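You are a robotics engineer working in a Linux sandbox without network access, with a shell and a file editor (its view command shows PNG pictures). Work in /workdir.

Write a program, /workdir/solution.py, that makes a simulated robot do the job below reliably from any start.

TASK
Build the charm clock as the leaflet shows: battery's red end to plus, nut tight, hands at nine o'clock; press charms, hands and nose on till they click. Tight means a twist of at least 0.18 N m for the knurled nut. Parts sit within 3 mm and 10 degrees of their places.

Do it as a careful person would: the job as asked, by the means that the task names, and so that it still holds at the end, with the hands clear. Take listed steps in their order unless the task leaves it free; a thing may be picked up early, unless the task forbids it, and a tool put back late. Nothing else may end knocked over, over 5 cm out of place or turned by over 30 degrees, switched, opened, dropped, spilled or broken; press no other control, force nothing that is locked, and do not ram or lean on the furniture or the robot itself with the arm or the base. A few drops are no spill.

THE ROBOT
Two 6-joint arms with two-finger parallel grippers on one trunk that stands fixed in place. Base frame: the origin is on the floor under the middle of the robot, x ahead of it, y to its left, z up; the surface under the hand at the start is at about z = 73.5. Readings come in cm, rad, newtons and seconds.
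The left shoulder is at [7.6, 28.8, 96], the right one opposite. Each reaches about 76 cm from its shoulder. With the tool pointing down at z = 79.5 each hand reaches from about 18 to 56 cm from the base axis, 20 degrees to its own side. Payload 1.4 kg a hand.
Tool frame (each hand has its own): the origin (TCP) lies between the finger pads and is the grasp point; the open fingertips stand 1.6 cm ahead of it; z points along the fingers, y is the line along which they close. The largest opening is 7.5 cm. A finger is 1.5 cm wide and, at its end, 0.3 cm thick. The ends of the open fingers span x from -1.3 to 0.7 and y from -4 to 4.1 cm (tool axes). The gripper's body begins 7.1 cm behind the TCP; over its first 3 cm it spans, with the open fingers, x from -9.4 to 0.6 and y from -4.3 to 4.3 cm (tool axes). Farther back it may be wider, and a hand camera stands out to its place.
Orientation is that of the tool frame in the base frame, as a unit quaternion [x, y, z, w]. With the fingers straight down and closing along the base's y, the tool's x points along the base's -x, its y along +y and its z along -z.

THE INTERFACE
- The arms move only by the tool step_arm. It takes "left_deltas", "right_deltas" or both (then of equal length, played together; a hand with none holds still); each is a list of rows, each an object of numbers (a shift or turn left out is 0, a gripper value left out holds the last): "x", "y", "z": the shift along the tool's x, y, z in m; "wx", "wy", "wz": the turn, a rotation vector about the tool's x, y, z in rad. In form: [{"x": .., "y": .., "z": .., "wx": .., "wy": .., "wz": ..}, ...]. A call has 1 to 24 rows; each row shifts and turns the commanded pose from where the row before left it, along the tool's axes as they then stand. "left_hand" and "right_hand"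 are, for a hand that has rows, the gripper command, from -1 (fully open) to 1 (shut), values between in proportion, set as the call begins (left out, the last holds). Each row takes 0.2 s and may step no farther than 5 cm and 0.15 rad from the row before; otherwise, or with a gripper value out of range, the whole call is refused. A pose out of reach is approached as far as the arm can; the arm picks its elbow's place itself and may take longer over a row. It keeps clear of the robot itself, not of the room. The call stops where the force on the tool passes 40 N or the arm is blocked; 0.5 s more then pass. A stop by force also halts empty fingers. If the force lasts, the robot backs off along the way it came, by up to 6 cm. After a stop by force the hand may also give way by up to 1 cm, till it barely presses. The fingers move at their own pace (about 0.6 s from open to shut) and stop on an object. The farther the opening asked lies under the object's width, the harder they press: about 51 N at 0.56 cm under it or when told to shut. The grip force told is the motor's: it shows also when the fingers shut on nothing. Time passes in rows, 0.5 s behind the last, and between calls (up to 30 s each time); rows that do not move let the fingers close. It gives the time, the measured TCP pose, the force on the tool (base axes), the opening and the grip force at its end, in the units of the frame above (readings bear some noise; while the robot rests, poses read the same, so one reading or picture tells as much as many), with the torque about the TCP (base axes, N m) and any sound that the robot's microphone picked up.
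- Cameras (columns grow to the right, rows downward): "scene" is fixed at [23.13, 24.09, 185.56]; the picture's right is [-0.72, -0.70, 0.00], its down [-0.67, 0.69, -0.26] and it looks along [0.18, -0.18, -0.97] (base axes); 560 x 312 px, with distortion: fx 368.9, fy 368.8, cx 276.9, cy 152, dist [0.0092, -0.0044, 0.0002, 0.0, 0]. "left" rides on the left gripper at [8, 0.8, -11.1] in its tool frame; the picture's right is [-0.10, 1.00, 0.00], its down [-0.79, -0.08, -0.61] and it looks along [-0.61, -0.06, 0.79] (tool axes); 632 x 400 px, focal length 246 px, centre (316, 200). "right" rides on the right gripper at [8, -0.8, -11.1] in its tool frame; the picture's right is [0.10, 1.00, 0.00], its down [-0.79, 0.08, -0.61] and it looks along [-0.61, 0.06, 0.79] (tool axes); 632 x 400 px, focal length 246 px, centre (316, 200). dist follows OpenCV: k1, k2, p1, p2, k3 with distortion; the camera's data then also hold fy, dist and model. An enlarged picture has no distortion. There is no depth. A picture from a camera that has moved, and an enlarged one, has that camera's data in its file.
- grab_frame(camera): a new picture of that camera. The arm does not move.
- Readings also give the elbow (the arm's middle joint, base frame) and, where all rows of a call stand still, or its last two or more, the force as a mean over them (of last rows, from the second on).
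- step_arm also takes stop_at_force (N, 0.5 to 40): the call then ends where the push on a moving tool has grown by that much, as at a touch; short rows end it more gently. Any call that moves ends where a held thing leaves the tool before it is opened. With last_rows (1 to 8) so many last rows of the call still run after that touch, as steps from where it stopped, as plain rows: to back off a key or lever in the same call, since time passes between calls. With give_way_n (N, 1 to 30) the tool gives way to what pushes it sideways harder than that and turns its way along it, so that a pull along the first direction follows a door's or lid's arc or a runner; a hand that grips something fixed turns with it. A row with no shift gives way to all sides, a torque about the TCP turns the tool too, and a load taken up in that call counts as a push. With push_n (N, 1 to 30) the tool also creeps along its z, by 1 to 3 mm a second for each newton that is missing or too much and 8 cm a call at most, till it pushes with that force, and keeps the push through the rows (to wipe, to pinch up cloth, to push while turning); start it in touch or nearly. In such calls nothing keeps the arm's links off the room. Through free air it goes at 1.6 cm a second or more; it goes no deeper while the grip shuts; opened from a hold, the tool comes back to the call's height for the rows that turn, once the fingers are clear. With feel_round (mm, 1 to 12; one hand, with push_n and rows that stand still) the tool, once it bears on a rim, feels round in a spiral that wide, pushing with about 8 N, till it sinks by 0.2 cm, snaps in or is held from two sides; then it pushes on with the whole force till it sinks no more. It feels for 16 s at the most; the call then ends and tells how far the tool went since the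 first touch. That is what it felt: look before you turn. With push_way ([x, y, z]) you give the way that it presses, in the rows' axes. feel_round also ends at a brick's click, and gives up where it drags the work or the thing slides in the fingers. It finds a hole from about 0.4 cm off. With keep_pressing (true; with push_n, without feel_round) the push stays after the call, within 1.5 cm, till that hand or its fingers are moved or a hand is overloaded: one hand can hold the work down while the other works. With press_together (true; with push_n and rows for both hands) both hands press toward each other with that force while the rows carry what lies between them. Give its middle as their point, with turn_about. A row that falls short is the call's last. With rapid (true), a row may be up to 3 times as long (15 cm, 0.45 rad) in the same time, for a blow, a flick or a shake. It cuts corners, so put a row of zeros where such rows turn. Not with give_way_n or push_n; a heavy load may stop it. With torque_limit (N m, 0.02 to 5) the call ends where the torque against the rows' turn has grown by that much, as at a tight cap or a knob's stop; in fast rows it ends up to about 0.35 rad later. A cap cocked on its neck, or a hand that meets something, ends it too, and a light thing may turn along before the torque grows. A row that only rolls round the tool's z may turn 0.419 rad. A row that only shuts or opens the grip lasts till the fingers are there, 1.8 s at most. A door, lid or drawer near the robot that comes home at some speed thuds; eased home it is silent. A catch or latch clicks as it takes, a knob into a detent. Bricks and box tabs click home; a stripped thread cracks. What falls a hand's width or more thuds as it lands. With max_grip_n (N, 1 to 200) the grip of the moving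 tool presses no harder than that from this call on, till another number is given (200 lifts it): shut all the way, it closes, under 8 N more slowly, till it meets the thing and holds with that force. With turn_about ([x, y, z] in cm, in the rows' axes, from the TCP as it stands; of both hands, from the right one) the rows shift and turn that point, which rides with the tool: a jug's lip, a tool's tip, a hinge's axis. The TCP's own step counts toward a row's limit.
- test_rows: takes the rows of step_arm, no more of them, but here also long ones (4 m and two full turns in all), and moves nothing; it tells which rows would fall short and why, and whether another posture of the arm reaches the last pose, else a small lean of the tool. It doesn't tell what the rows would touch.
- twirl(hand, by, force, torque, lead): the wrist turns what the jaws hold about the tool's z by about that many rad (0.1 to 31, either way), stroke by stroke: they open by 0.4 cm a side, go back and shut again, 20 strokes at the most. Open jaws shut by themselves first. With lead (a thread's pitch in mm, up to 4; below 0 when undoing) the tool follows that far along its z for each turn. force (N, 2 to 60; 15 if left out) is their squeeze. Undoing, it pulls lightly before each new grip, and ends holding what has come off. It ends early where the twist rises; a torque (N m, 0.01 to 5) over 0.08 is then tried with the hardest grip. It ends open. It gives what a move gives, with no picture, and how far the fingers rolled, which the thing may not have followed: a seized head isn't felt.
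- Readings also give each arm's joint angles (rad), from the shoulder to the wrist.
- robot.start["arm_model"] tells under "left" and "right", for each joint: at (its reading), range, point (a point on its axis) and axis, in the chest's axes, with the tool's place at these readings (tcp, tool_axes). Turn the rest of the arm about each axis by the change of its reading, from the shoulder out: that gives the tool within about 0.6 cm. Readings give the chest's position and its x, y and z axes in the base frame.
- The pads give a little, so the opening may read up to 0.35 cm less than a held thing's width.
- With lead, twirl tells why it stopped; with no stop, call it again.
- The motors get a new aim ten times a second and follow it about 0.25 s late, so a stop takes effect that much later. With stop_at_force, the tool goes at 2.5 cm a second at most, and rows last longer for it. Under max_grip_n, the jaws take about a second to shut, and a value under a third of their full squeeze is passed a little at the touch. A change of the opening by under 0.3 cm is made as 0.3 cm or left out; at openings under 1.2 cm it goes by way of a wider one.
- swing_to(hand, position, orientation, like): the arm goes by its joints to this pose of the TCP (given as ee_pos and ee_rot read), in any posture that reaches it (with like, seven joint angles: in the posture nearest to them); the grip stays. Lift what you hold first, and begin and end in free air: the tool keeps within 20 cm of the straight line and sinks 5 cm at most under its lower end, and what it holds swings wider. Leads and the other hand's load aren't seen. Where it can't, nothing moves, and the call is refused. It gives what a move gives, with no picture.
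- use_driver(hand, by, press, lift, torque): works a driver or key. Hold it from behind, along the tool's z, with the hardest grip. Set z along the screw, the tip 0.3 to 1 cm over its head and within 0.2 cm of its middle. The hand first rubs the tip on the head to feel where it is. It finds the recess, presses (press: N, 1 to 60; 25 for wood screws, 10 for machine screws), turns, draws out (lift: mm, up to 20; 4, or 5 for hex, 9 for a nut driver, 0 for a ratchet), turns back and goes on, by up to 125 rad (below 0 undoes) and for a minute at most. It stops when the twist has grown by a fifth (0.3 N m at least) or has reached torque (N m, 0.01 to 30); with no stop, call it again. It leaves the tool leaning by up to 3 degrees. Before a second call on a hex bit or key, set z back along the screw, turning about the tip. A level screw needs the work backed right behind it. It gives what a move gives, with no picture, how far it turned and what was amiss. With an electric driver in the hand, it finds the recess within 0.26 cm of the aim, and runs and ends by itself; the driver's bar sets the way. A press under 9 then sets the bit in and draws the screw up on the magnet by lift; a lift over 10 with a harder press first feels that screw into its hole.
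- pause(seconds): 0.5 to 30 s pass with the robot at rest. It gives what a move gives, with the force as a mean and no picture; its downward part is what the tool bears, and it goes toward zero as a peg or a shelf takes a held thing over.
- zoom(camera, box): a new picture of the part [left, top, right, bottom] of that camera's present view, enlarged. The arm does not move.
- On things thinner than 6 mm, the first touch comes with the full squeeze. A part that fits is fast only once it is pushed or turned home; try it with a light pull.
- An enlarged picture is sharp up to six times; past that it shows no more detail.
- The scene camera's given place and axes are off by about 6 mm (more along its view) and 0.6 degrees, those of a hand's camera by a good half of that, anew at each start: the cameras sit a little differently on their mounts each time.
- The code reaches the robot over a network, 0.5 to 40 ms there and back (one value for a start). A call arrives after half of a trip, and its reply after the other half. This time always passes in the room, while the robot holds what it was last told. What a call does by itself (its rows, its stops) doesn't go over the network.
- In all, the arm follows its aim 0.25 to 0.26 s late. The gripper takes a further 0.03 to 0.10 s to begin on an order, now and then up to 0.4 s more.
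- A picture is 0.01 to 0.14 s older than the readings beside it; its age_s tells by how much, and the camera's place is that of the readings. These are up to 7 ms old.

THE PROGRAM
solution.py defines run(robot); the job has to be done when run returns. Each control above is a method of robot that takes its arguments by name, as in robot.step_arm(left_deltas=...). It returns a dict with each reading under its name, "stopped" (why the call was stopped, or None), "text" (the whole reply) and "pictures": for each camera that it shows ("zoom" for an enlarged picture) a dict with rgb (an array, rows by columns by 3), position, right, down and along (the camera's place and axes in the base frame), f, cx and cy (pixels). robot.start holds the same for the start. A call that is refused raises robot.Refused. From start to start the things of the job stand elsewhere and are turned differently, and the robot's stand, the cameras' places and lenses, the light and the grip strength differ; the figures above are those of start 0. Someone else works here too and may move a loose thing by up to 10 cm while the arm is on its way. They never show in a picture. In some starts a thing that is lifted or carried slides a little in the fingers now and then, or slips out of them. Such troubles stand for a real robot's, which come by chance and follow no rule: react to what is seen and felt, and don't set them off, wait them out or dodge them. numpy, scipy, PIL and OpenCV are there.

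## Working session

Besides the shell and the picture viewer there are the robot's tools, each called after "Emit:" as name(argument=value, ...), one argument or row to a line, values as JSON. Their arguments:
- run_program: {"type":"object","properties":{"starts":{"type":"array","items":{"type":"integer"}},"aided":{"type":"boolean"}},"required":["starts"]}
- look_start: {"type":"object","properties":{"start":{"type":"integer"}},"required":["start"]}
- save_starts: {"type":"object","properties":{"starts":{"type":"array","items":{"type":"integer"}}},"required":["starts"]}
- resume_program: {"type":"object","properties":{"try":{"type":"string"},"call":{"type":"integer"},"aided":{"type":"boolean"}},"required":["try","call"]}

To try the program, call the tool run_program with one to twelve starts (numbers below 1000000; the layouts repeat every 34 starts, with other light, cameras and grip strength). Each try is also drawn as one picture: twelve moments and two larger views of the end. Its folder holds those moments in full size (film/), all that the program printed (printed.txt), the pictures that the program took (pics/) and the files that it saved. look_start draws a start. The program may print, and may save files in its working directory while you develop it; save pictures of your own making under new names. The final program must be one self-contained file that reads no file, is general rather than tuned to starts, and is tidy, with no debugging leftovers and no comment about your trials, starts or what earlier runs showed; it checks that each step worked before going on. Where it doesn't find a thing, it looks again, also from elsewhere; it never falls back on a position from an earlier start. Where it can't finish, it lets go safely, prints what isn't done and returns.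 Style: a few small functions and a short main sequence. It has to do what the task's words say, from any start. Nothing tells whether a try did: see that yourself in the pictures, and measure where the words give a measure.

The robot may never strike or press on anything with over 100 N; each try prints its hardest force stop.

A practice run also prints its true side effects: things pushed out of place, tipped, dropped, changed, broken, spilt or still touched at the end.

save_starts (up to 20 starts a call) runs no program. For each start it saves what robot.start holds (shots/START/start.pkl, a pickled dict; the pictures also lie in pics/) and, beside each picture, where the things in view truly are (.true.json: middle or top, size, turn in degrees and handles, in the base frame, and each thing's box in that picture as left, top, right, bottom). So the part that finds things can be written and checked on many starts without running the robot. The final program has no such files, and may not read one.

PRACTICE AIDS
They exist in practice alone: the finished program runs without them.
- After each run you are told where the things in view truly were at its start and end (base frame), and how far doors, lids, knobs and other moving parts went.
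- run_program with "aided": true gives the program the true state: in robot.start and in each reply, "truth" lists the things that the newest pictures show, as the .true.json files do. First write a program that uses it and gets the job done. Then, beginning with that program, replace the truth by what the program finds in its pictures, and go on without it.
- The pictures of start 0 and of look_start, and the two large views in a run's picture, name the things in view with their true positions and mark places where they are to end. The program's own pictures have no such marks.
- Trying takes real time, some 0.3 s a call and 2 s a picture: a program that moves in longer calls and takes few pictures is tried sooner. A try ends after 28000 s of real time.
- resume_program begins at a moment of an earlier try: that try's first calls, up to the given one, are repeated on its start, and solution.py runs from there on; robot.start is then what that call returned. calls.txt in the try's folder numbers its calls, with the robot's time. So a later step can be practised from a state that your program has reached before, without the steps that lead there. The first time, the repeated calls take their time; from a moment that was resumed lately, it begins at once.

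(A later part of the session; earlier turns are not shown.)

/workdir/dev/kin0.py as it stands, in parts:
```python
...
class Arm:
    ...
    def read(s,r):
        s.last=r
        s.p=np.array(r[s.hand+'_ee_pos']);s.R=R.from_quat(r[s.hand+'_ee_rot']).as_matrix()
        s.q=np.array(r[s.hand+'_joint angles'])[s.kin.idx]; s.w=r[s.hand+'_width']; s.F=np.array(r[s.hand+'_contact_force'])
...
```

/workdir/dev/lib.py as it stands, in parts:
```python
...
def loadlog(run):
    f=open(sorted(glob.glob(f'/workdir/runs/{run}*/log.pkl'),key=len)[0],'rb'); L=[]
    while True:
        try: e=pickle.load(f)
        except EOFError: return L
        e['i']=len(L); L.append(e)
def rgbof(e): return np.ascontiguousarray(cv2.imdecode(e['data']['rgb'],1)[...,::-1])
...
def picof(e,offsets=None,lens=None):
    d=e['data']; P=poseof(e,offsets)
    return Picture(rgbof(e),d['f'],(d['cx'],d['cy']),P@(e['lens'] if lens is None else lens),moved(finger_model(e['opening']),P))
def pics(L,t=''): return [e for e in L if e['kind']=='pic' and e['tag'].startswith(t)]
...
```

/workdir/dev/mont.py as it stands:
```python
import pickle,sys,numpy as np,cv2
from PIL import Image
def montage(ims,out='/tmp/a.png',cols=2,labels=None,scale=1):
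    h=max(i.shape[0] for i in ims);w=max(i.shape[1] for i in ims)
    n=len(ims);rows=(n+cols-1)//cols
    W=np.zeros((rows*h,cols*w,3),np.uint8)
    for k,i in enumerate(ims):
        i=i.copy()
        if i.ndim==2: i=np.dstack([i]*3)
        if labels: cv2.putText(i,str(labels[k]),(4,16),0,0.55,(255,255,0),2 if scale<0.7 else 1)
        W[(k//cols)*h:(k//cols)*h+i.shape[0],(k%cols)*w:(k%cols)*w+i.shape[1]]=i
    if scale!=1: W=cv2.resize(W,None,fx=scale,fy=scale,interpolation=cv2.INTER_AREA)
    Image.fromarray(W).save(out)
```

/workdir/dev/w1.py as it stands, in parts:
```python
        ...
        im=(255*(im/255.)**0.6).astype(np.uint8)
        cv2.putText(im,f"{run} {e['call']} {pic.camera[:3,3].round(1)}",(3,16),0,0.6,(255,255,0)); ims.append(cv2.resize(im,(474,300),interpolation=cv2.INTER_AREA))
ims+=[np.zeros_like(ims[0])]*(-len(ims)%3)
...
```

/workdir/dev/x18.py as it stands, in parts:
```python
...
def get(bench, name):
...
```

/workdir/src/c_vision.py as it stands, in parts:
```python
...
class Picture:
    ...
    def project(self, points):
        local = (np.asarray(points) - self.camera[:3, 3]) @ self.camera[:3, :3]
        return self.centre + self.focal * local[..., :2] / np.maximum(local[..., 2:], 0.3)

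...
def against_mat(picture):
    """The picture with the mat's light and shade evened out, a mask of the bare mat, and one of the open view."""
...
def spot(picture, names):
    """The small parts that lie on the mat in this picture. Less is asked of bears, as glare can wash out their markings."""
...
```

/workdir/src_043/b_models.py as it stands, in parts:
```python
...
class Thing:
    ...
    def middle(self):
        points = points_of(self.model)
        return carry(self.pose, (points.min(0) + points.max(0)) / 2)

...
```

```bash
cd /workdir; grep -E "STEP|PLANT|GOT|TROUBLE|route|hover|round|gripped|held|>>|Error|MISTAKEN" runs/045_start84/text.txt | cut -c1-190 | head -120
```

```text
[84] STEP 0 yellow bear
[86] hover yellow bear 0.96 0.42 0.97 [-0.06  0.06  0.16] -0.25 z 0.09
[89]    round 0.76 by reading [ 0.19  0.2  -0.05] seen [0.19 0.2  0.01]
[92] gripped 2.38 2.33 [0.17 0.26 0.03] 47.0
[93] held yellow bear [0.7] [-0.19 -0.11  0.01  0.04 -0.04 -5.06] 2.38
[100] PLANTED yellow bear [ 17.46 -12.92]
[109] route yellow bear [ 17.54 -13.  ] 3.74 right [26. 10.] pitch -30.0 width 2.33
[111] hover yellow bear 0.79 0.31 0.79 [-0.06  0.14  0.09] -0.98 z 0.11
[114]    round 0.95 by reading [-0.24 -0.18 -0.27] seen [-0.17 -0.2  -0.23]
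[118]    round 0.0 by reading [-0.11  0.04 -0.02] seen [-0.11  0.04 -0.02]
[121] gripped 2.34 2.33 [-0.45 -0.19  0.02] 48.8
[122] held yellow bear [0.0, 0.0, 0.0, 0.0, 0.0, 0.0, 0.0, 0.0, 0.0, 0.0] [ 0. -0. -0. -0. -0. -0.] 2.34
[125] held yellow bear [0.78] [ 0.44 -0.09 -0.15  0.14 -0.31  7.1 ] 2.33
[129] GOT yellow bear
[129] STEP 0 heart
[132] hover heart 0.91 0.21 0.91 [ 0.03 -0.44  0.14] 0.77 z 0.13
[135]    round 0.9 by reading [-0.03 -0.04 -0.  ] seen [-0.03 -0.05  0.11]
[138] gripped 2.34 2.4 [-0.03 -0.02  0.1 ] 47.9
[139] held heart [0.85] [ 0.02  0.02  0.09 -0.06 -0.01 -0.13] 2.34
[147] PLANTED heart [ 16.12 -24.98]
[148] route heart [ 15.83 -24.76] 5.61 right [30.  2.] pitch -36.0 width 2.4
[150] hover heart 0.96 0.25 0.96 [ 0.4  -0.19  0.22] 0.02 z 0.22
[153]    round 0.7 by reading [-0.36 -0.01  0.06] seen [-0.23 -0.01  0.07]
[156] gripped 2.35 2.4 [-0.14 -0.06 -0.02] 46.9
[157] held heart [0.91] [ 0.08  0.05  0.01 -0.02  0.01 -2.22] 2.35
[160] held heart [0.78] [-0.01  0.01 -0.03 -0.01  0.02  0.75] 2.35
[164] GOT heart
[164] STEP 0 red bear
[166] hover red bear 0.94 0.41 0.94 [ 0.2  -0.41 -0.02] 0.02 z -0.07
[169]    round 0.9 by reading [ 0.13 -0.1   0.06] seen [ 0.07 -0.    0.12]
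[172] gripped 2.17 2.33 [0.04 0.14 0.28] 46.4
[173] held red bear [0.78] [ 0.01 -0.02 -0.08 -0.05  0.31 -0.55] 2.17
[180] PLANTED red bear [16.28 -4.1 ]
[295] TROUBLE none
[295] STEP 0 star
[298] hover star 0.86 0.47 0.87 [ 0.08 -0.33  0.19] 0.39 z 0.14
[301]    round 0.86 by reading [-0.32 -0.04 -0.2 ] seen [-0.31 -0.01 -0.07]
[304] gripped 2.75 2.85 [-0.25  0.02 -0.03] 49.0
[305] held star [0.81] [ 0.05  0.03  0.02 -0.05  0.15 -2.73] 2.75
[312] PLANTED star [16.93  7.97]
[314] route star [17.21  8.14] 3.75 left [30. 18.] pitch -30.0 width 2.85
[316] hover star 0.79 0.22 0.79 [-0.14  0.28  0.15] -71.91 z 0.15
[319]    round 0.0 by reading [-0.2   0.19 -0.05] seen [-0.14  0.2  -0.03]
[322] gripped 2.75 2.85 [-0.39  0.34 -0.06] 47.8
[323] held star [0.0, 0.0, 0.0, 0.0, 0.0, 0.0, 0.0, 0.0, 0.0, 0.0] [-0.  0.  0. -0. -0. -0.] 2.75
[327] held star [0.97] [-0.02  0.02 -0.07  0.06  0.55  2.78] 2.75
[331] GOT star
[331] STEP 0 blue bear
[336] hover blue bear 0.9 0.36 0.12 [-0.05 -0.59  0.1 ] -0.33 z 0.06
[339]    round 0.83 by reading [-0.02 -0.03 -0.11] seen [ 0.02 -0.08 -0.01]
[342] gripped 2.43 2.33 [ 0.07 -0.03  0.05] 45.5
[343] held blue bear [0.82] [ 0.03 -0.16 -0.06  0.08  0.49  1.98] 2.43
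[350] PLANTED blue bear [18.15  7.9 ]
[352] route blue bear [18.27  7.88] 2.96 left [32. -6.] pitch -24.0 width 2.33
[354] hover blue bear 0.65 0.1 0.64 [0.   0.19 0.05] 0.63 z 0.05
[357]    round 0.0 by reading [-0.21  0.08 -0.11] seen [-0.21  0.08 -0.11]
[360] gripped 2.44 2.33 [-0.33  0.2  -0.07] 47.6
[361] held blue bear [0.0, 0.0, 0.0, 0.0, 0.0, 0.0, 0.0, 0.0, 0.0, 0.0] [ 0. -0.  0. -0. -0.  0.] 2.44
[365] held blue bear [0.56] [ 0.11 -0.14 -0.1   0.07  0.33  3.79] 2.42
[369] GOT blue bear
[369] STEP 0 battery
[371] hover battery 0.85 0.44 0.89 [ 0.01 -0.09 -0.1 ] -0.11 z -0.19
[374]    round 0.66 by reading [ 0.06 -0.04  0.51] seen [ 0.07 -0.15  0.57]
[378]    round 0.62 by reading [ 0.15 -0.1   0.52] seen [ 0.16 -0.2   0.53]
[382]    round 0.76 by reading [-0.19  0.02  0.52] seen [-0.22  0.03  0.5 ]
[386]    round 0.63 by reading [ 0.14 -0.02  0.53] seen [0.16 0.04 0.52]
[390]    round 0.74 by reading [-0.2   0.12  0.5 ] seen [-0.19  0.12  0.55]
[394]    round 0.14 by reading [ 1.07 -0.07  1.41] seen [ 1.11 -0.14  1.41]
[397] hover battery 0.82 0.42 0.41 [-0.96  0.38  0.14] -0.31 z -0.14
[400]    round 0.68 by reading [-0.13 -0.1   0.35] seen [-0.12 -0.12  0.38]
[404]    round 0.58 by reading [0.08 0.05 0.46] seen [0.07 0.05 0.51]
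[408]    round 0.54 by reading [0.05 0.07 0.5 ] seen [0.22 0.01 0.54]
[412]    round 0.6 by reading [-0.01  0.02  0.53] seen [0.04 0.03 0.53]
[416]    round 0.69 by reading [-0.14 -0.08  0.5 ] seen [-0.17 -0.14  0.55]
[420]    round 0.61 by reading [ 0.03 -0.01  0.51] seen [0.03 0.01 0.5 ]
[424]    round 0.64 by reading [0.04 0.07 0.53] seen [0.07 0.08 0.53]
[427] hover battery 0.72 0.4 0.88 [ 0.03 -0.01  0.08] 0.2 z -0.22
[430]    round 0.6 by reading [ 0.06 -0.01  0.5 ] seen [ 0.06 -0.01  0.49]
[434]    round 0.7 by reading [-0.07 -0.01  0.43] seen [-0.08 -0.04  0.43]
[438]    round 0.75 by reading [-0.19  0.03  0.45] seen [-0.16  0.03  0.49]
[442]    round 0.61 by reading [ 0.2  -0.04  0.51] seen [ 0.2  -0.04  0.52]
[446]    round 0.62 by reading [ 0.08 -0.04  0.43] seen [ 0.07 -0.05  0.44]
[450]    round 0.7 by reading [-0.16  0.07  0.48] seen [-0.16  0.06  0.47]
[454]    round 0.69 by reading [-0.12  0.1   0.47] seen [-0.15  0.13  0.51]
[457] hover battery 0.89 0.43 0.88 [ 0.03 -0.03  0.1 ] -0.05 z -0.2
[460]    round 0.75 by reading [-0.26  0.02  0.5 ] seen [-0.23  0.02  0.51]
[464]    round 0.63 by reading [ 0.4  -0.16  0.52] seen [ 0.42 -0.19  0.57]
[468]    round 0.64 by reading [ 0.1  -0.05  0.51] seen [ 0.08 -0.06  0.49]
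[472]    round 0.65 by reading [-0.16  0.13  0.51] seen [-0.15  0.16  0.51]
[476]    round 0.59 by reading [ 0.16 -0.    0.52] seen [0.16 0.01 0.54]
[480]    round 0.63 by reading [-0.19  0.08  0.47] seen [-0.22  0.05  0.49]
[484]    round 0.12 by reading [ 0.21 -0.14  0.47] seen [ 0.13 -0.12  0.41]
[485] TROUBLE not planted
[485] STEP 0 hour hand
[485] route hour hand [ 65.11 -11.82] 3.53 right [ 28. -16.] pitch 36.0 width 1.48
[490] hover hour hand 0.82 0.53 0.83 [ 0.01  0.01 -0.06] 0.8 z -0.11
[493]    round 0.67 by reading [-0.41  0.04 -0.04] seen [-0.35  0.04 -0.09]
[496] gripped 1.38 1.48 [-0.06  0.13  0.05] 49.1
[497] held hour hand [0.7] [-0.12 -0.02 -0.01 -0.23 -0.47 -4.61] 1.38
[501] held hour hand [0.79] [ 0.06  0.01 -0.03  0.11 -0.49 -0.28] 1.38
[508] hover hour hand 0.99 0.21 0.99 [-0.07  0.04  0.23] -2.73 z 0.23
[511]    round 0.89 by reading [-0.   -0.1  -0.01] seen [-0.02 -0.05  0.12]
[514] gripped 1.33 1.48 [ 0.04 -0.04  0.12] 50.3
[515] held hour hand [0.71] [ 0.02  0.04  0.01  0.01 -0.13 -0.27] 1.33
[522] PLANTED hour hand [18.22 -0.05]
[535] route hour hand [72.37 -5.25] 7.42 right [ 46. -26.] pitch 54.0 width 1.48
[537] hover hour hand 0.07 0.11 0.06 [ 0.12 -0.09 -0.02] 0.78 z 0.01
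[554] route hour hand [73.07 -5.17] 8.71 right [ 46. -26.] pitch 54.0 width 1.48
[556] hover hour hand 0.03 0.15 0.07 [ 0.49 -1.03  0.07] -40.55 z 0.0
[569] route hour hand [18.37 -0.34] 3.33 left [48. 30.] pitch -24.0 width 1.48
[572] hover hour hand 0.05 0.31 0.06 [-1.66  1.76 -0.03] -100.57 z -0.05
[600] route hour hand [18.31  0.41] 4.77 left [48. 30.] pitch -24.0 width 1.48
[602] hover hour hand 0.12 0.28 0.28 [-0.12 -0.33 -0.05] -1.07 z -0.15
[621] TROUBLE none
```

```bash
cd /workdir; cat dev/show2.py | head -20; cd dev; python show2.py 045_start84 3 0.7 374,400,430,572,602,537; python - <<'E'
exec(open('/workdir/dev/lib.py').read())
L=loadlog('045_start84')
for e in L:
    if e['call'] in (153,373,399,429,459,571,601) and e['kind']=='step' or e['call']==153:
        P=e['pose']; print(e['call'],P[:3,3],'pitch',np.degrees(np.arcsin(-P[2,0])).round(1),'roll',np.degrees(np.arcsin(P[2,1])).round(1),'head',np.degrees(np.arctan2(-P[1,0],-P[0,0])).round(),e.get('reply',{}).get(e['side']+'_contact_force'))
E
```

```text
from lib import *
# show2.py run cols scale call,call,...
run,cols,scale=sys.argv[1],int(sys.argv[2]),float(sys.argv[3]); calls=list(map(int,sys.argv[4].split(',')))
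P={e['call']:e for e in pics(loadlog(run))}; ims=[]
for c in calls:
    if c not in P: print('no',c); continue
    e=P[c]; im=cv2.resize(rgbof(e),(int(632*scale),int(400*scale)),interpolation=cv2.INTER_AREA); cv2.putText(im,f"{c} {e['tag']}",(3,12),0,0.45,(255,255,0)); ims.append(im)
while len(ims)%cols: ims.append(ims[0]*0)
cv2.imwrite('/tmp/a.png',np.vstack([np.hstack(ims[i:i+cols]) for i in range(0,len(ims),cols)])[...,::-1])
153 [ 16.35 -25.19  75.98] pitch -36.8 roll -0.3 head -1.0 None
373 [55.84 26.09 75.74] pitch -30.1 roll -0.2 head -109.0 [-1.8, 0.3, 3.0]
399 [54.66 26.55 75.63] pitch -29.4 roll -0.6 head -109.0 [-3.5, 0.0, 2.3]
429 [54.64 26.71 75.7 ] pitch -29.8 roll 0.1 head -108.0 [-2.8, 1.2, 3.1]
459 [54.37 26.73 75.72] pitch -29.9 roll -0.2 head -108.0 [-1.2, 1.2, 3.2]
571 [24.2  -0.21 79.45] pitch -23.6 roll -0.2 head 18.0 [0.2, 0.8, 0.8]
601 [23.73  0.62 79.26] pitch -23.3 roll -0.1 head 5.0 [-0.9, -0.3, 1.2]
```

View /tmp/a.png

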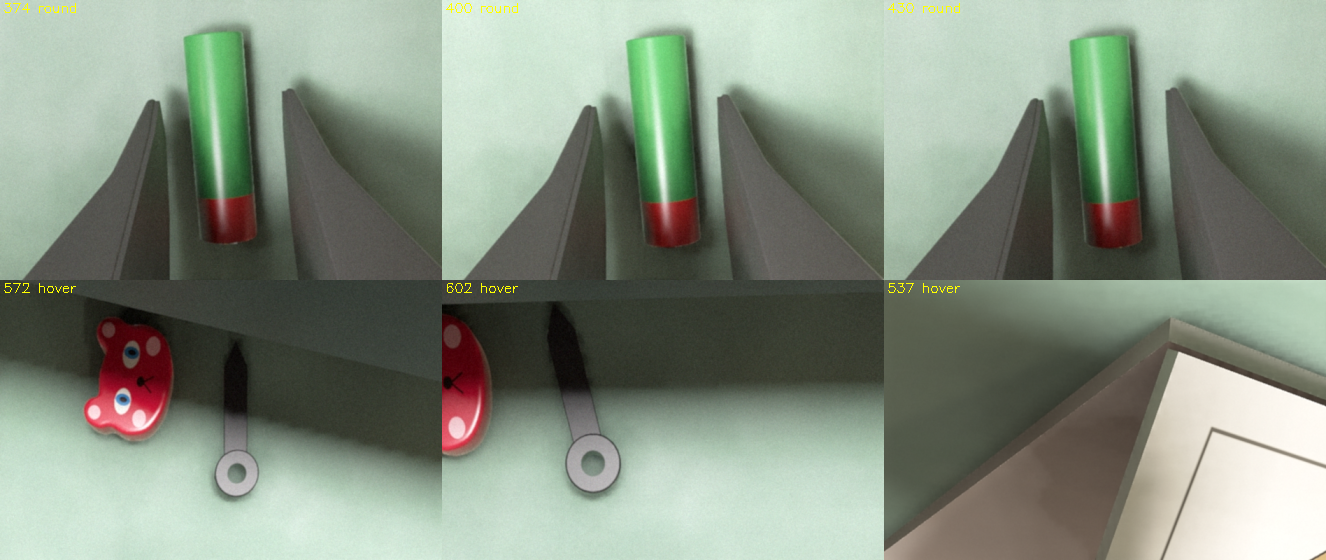

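```bash
cd /workdir/dev; cat > w4.py <<'E'
exec(open('/workdir/dev/lib.py').read())
run,name=sys.argv[1],sys.argv[2]; P=np.array([float(x) for x in sys.argv[3].split(',')]); lo,hi=map(int,sys.argv[4].split(','))
ims=[]
for e in pics(loadlog(run)):
    if lo<=e['call']<=hi and e['tag'] in ('tile','around','hover'):
        pic=picof(e); u=pic.project(P)
        if (u>15).all() and (u<pic.size-15).all():
            F=[t for t in spot(pic,[name]) if norm(t.middle[:2]-P[:2])<3]
            print(e['call'],e['tag'],pic.camera[:3,3].round(),round(pic.nearest,1),[(t.middle[:2].round(1),round(t.share,2),round(t.likeness,2)) for t in F])
            even,mat,view=against_mat(pic); a=np.clip(even,0,255).astype(np.uint8); a[~view]//=3; a[view&~mat,0]=np.maximum(a[view&~mat,0],200)
            im=np.hstack([rgbof(e),a]); im=cv2.resize(im,(632,200),interpolation=cv2.INTER_AREA); cv2.putText(im,f"{e['call']}",(3,12),0,0.45,(255,255,0)); ims.append(im)
ims=ims[:10]; ims+=[np.zeros((200,632,3),np.uint8)]*(-len(ims)%2)
cv2.imwrite('/tmp/a.png',np.vstack([np.hstack(ims[i:i+2]) for i in range(0,len(ims),2)])[...,::-1])
E
python w4.py 045_start84 'red bear' 16.5,-3.7,74 181,295
```

```text
200 tile [ 25.  25. 109.] 14.6 []
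214 tile [ 22. -18. 109.] 15.2 []
215 tile [ 22. -18. 109.] 15.2 []
238 tile [ 22.  17. 109.] 15.2 []
239 tile [ 22.  17. 109.] 15.2 []
292 around [ 36. -27.  97.] 11 []
294 around [ 34. -24. 100.] 11.7 []
295 around [ 34. -24. 100.] 11.7 []
```

View /tmp/a.png

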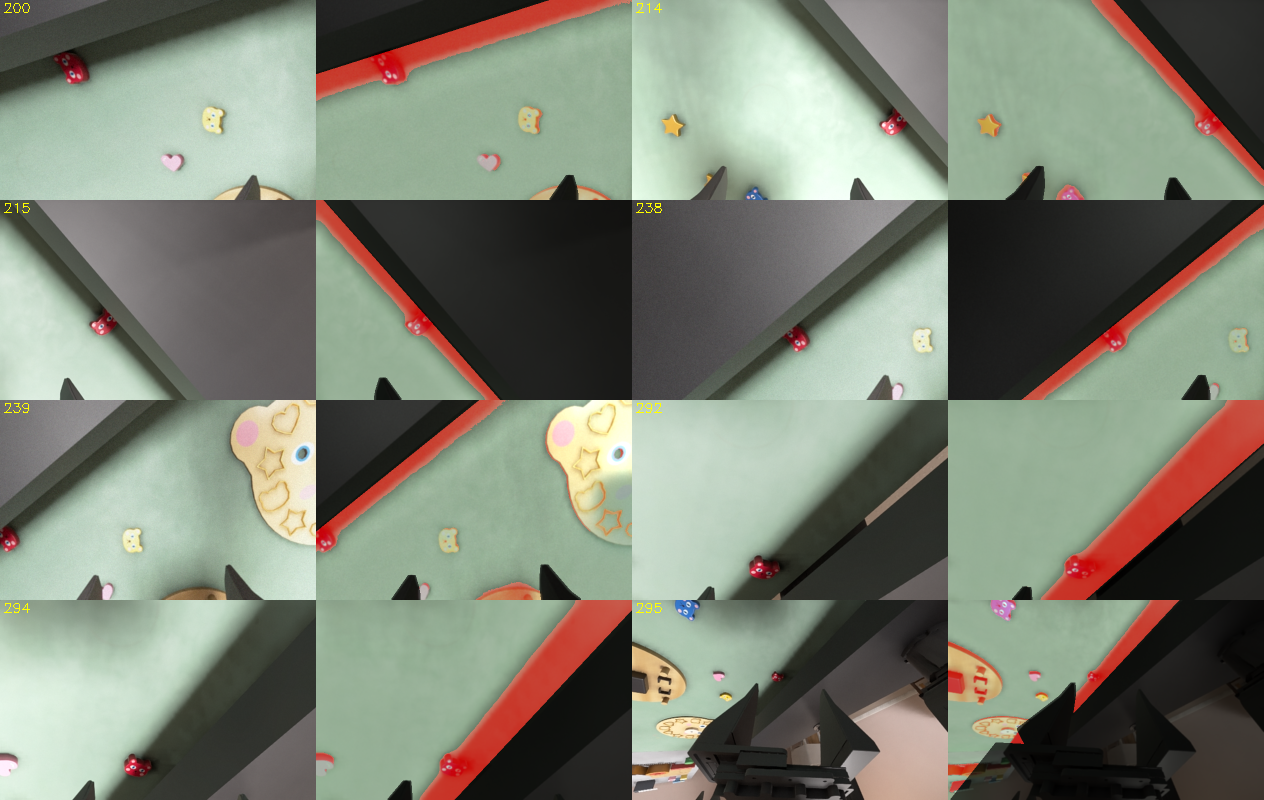

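```bash
cd /workdir; ls; wc -l src/*; ls dev; cat dev/final.sh; cat dev/mk.sh
```

```text
__pycache__
dev
pics
runs
shots
solution.py
src
src_029
src_031
src_032
src_033pre
src_035
src_037
src_040
src_042
src_043
start0
   76 src/a_geometry.py
  289 src/b_models.py
  287 src/c_vision.py
  270 src/d_arm.py
  108 src/e_calibrate.py
  243 src/f_bench.py
  105 src/g_plan.py
  250 src/h_handle.py
  174 src/i_fit.py
   54 src/j_main.py
 1856 total
basesets.pkl
bm0.py
bm1.py
bm2.py
bm3.py
bm4.py
bm5.py
bm6.py
bm7.py
bm8.py
bm9.py
cal.pkl
cmd2.py
cmdp.py
core0.py
dbg.py
dialsets.pkl
e1.py
e2.py
e3.py
e4.py
e5.py
ed.py
f1.py
final.sh
hem.py
k1.py
k2.py
kin0.py
kin1.py
lib.py
m0.py
mk.sh
mont.py
n1.py
n2.py
n3.py
n4.py
n5.py
n6.py
n7.py
n8.py
n9.py
ns.py
nz.py
o1.py
o2.py
o3.py
o4.py
o5.py
o6.py
o7.py
o8.py
obs.pkl
obs.py
p3.py
p4.py
parse.py
parts.pkl
pfit.py
pfit2.py
q1.py
q10.py
q2.py
q2b.py
q3.py
q4.py
q5.py
q6.py
q7.py
q8.py
q9.py
r1.py
r10.py
r11.py
r12.py
r13.py
r14.py
r15.py
r16.py
r17.py
r18.py
r2.py
r3.py
r4.py
r5.py
r6.py
r7.py
r8.py
r9.py
rect.py
s1.py
s2.py
s3.py
s4.py
s5.py
s6.py
s7.py
s8.py
show.py
show2.py
st.py
sum.sh
t.py
t2.py
t3.py
t4.py
t5.py
t6.py
t7.py
t8.py
u1.py
u2.py
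u3.py
u4.py
v1.py
w1.py
w2.py
w3.py
w4.py
x1.py
x10.py
x11.py
x12.py
x13.py
x14.py
x15.py
x16.py
x17.py
x18.py
x2.py
x3.py
x4.py
x5.py
x6.py
x7.py
x8.py
x9.py
y1.py
#!/bin/bash
cd /workdir; cat src/[a-y]_*.py | grep -v '# DBG$' > solution.py; python -m py_compile solution.py; python -m pyflakes solution.py 2>/dev/null; wc -l solution.py
#!/bin/bash
# mk.sh script [run call]
cd /workdir; cat src/[a-y]_*.py dev/dbg.py "$1" > solution.py
if [ -n "$2" ]; then echo "STATE='$(base64 -w0 runs/$2/state_$3.pkl)'" >> solution.py; fi
python -m py_compile solution.py
```

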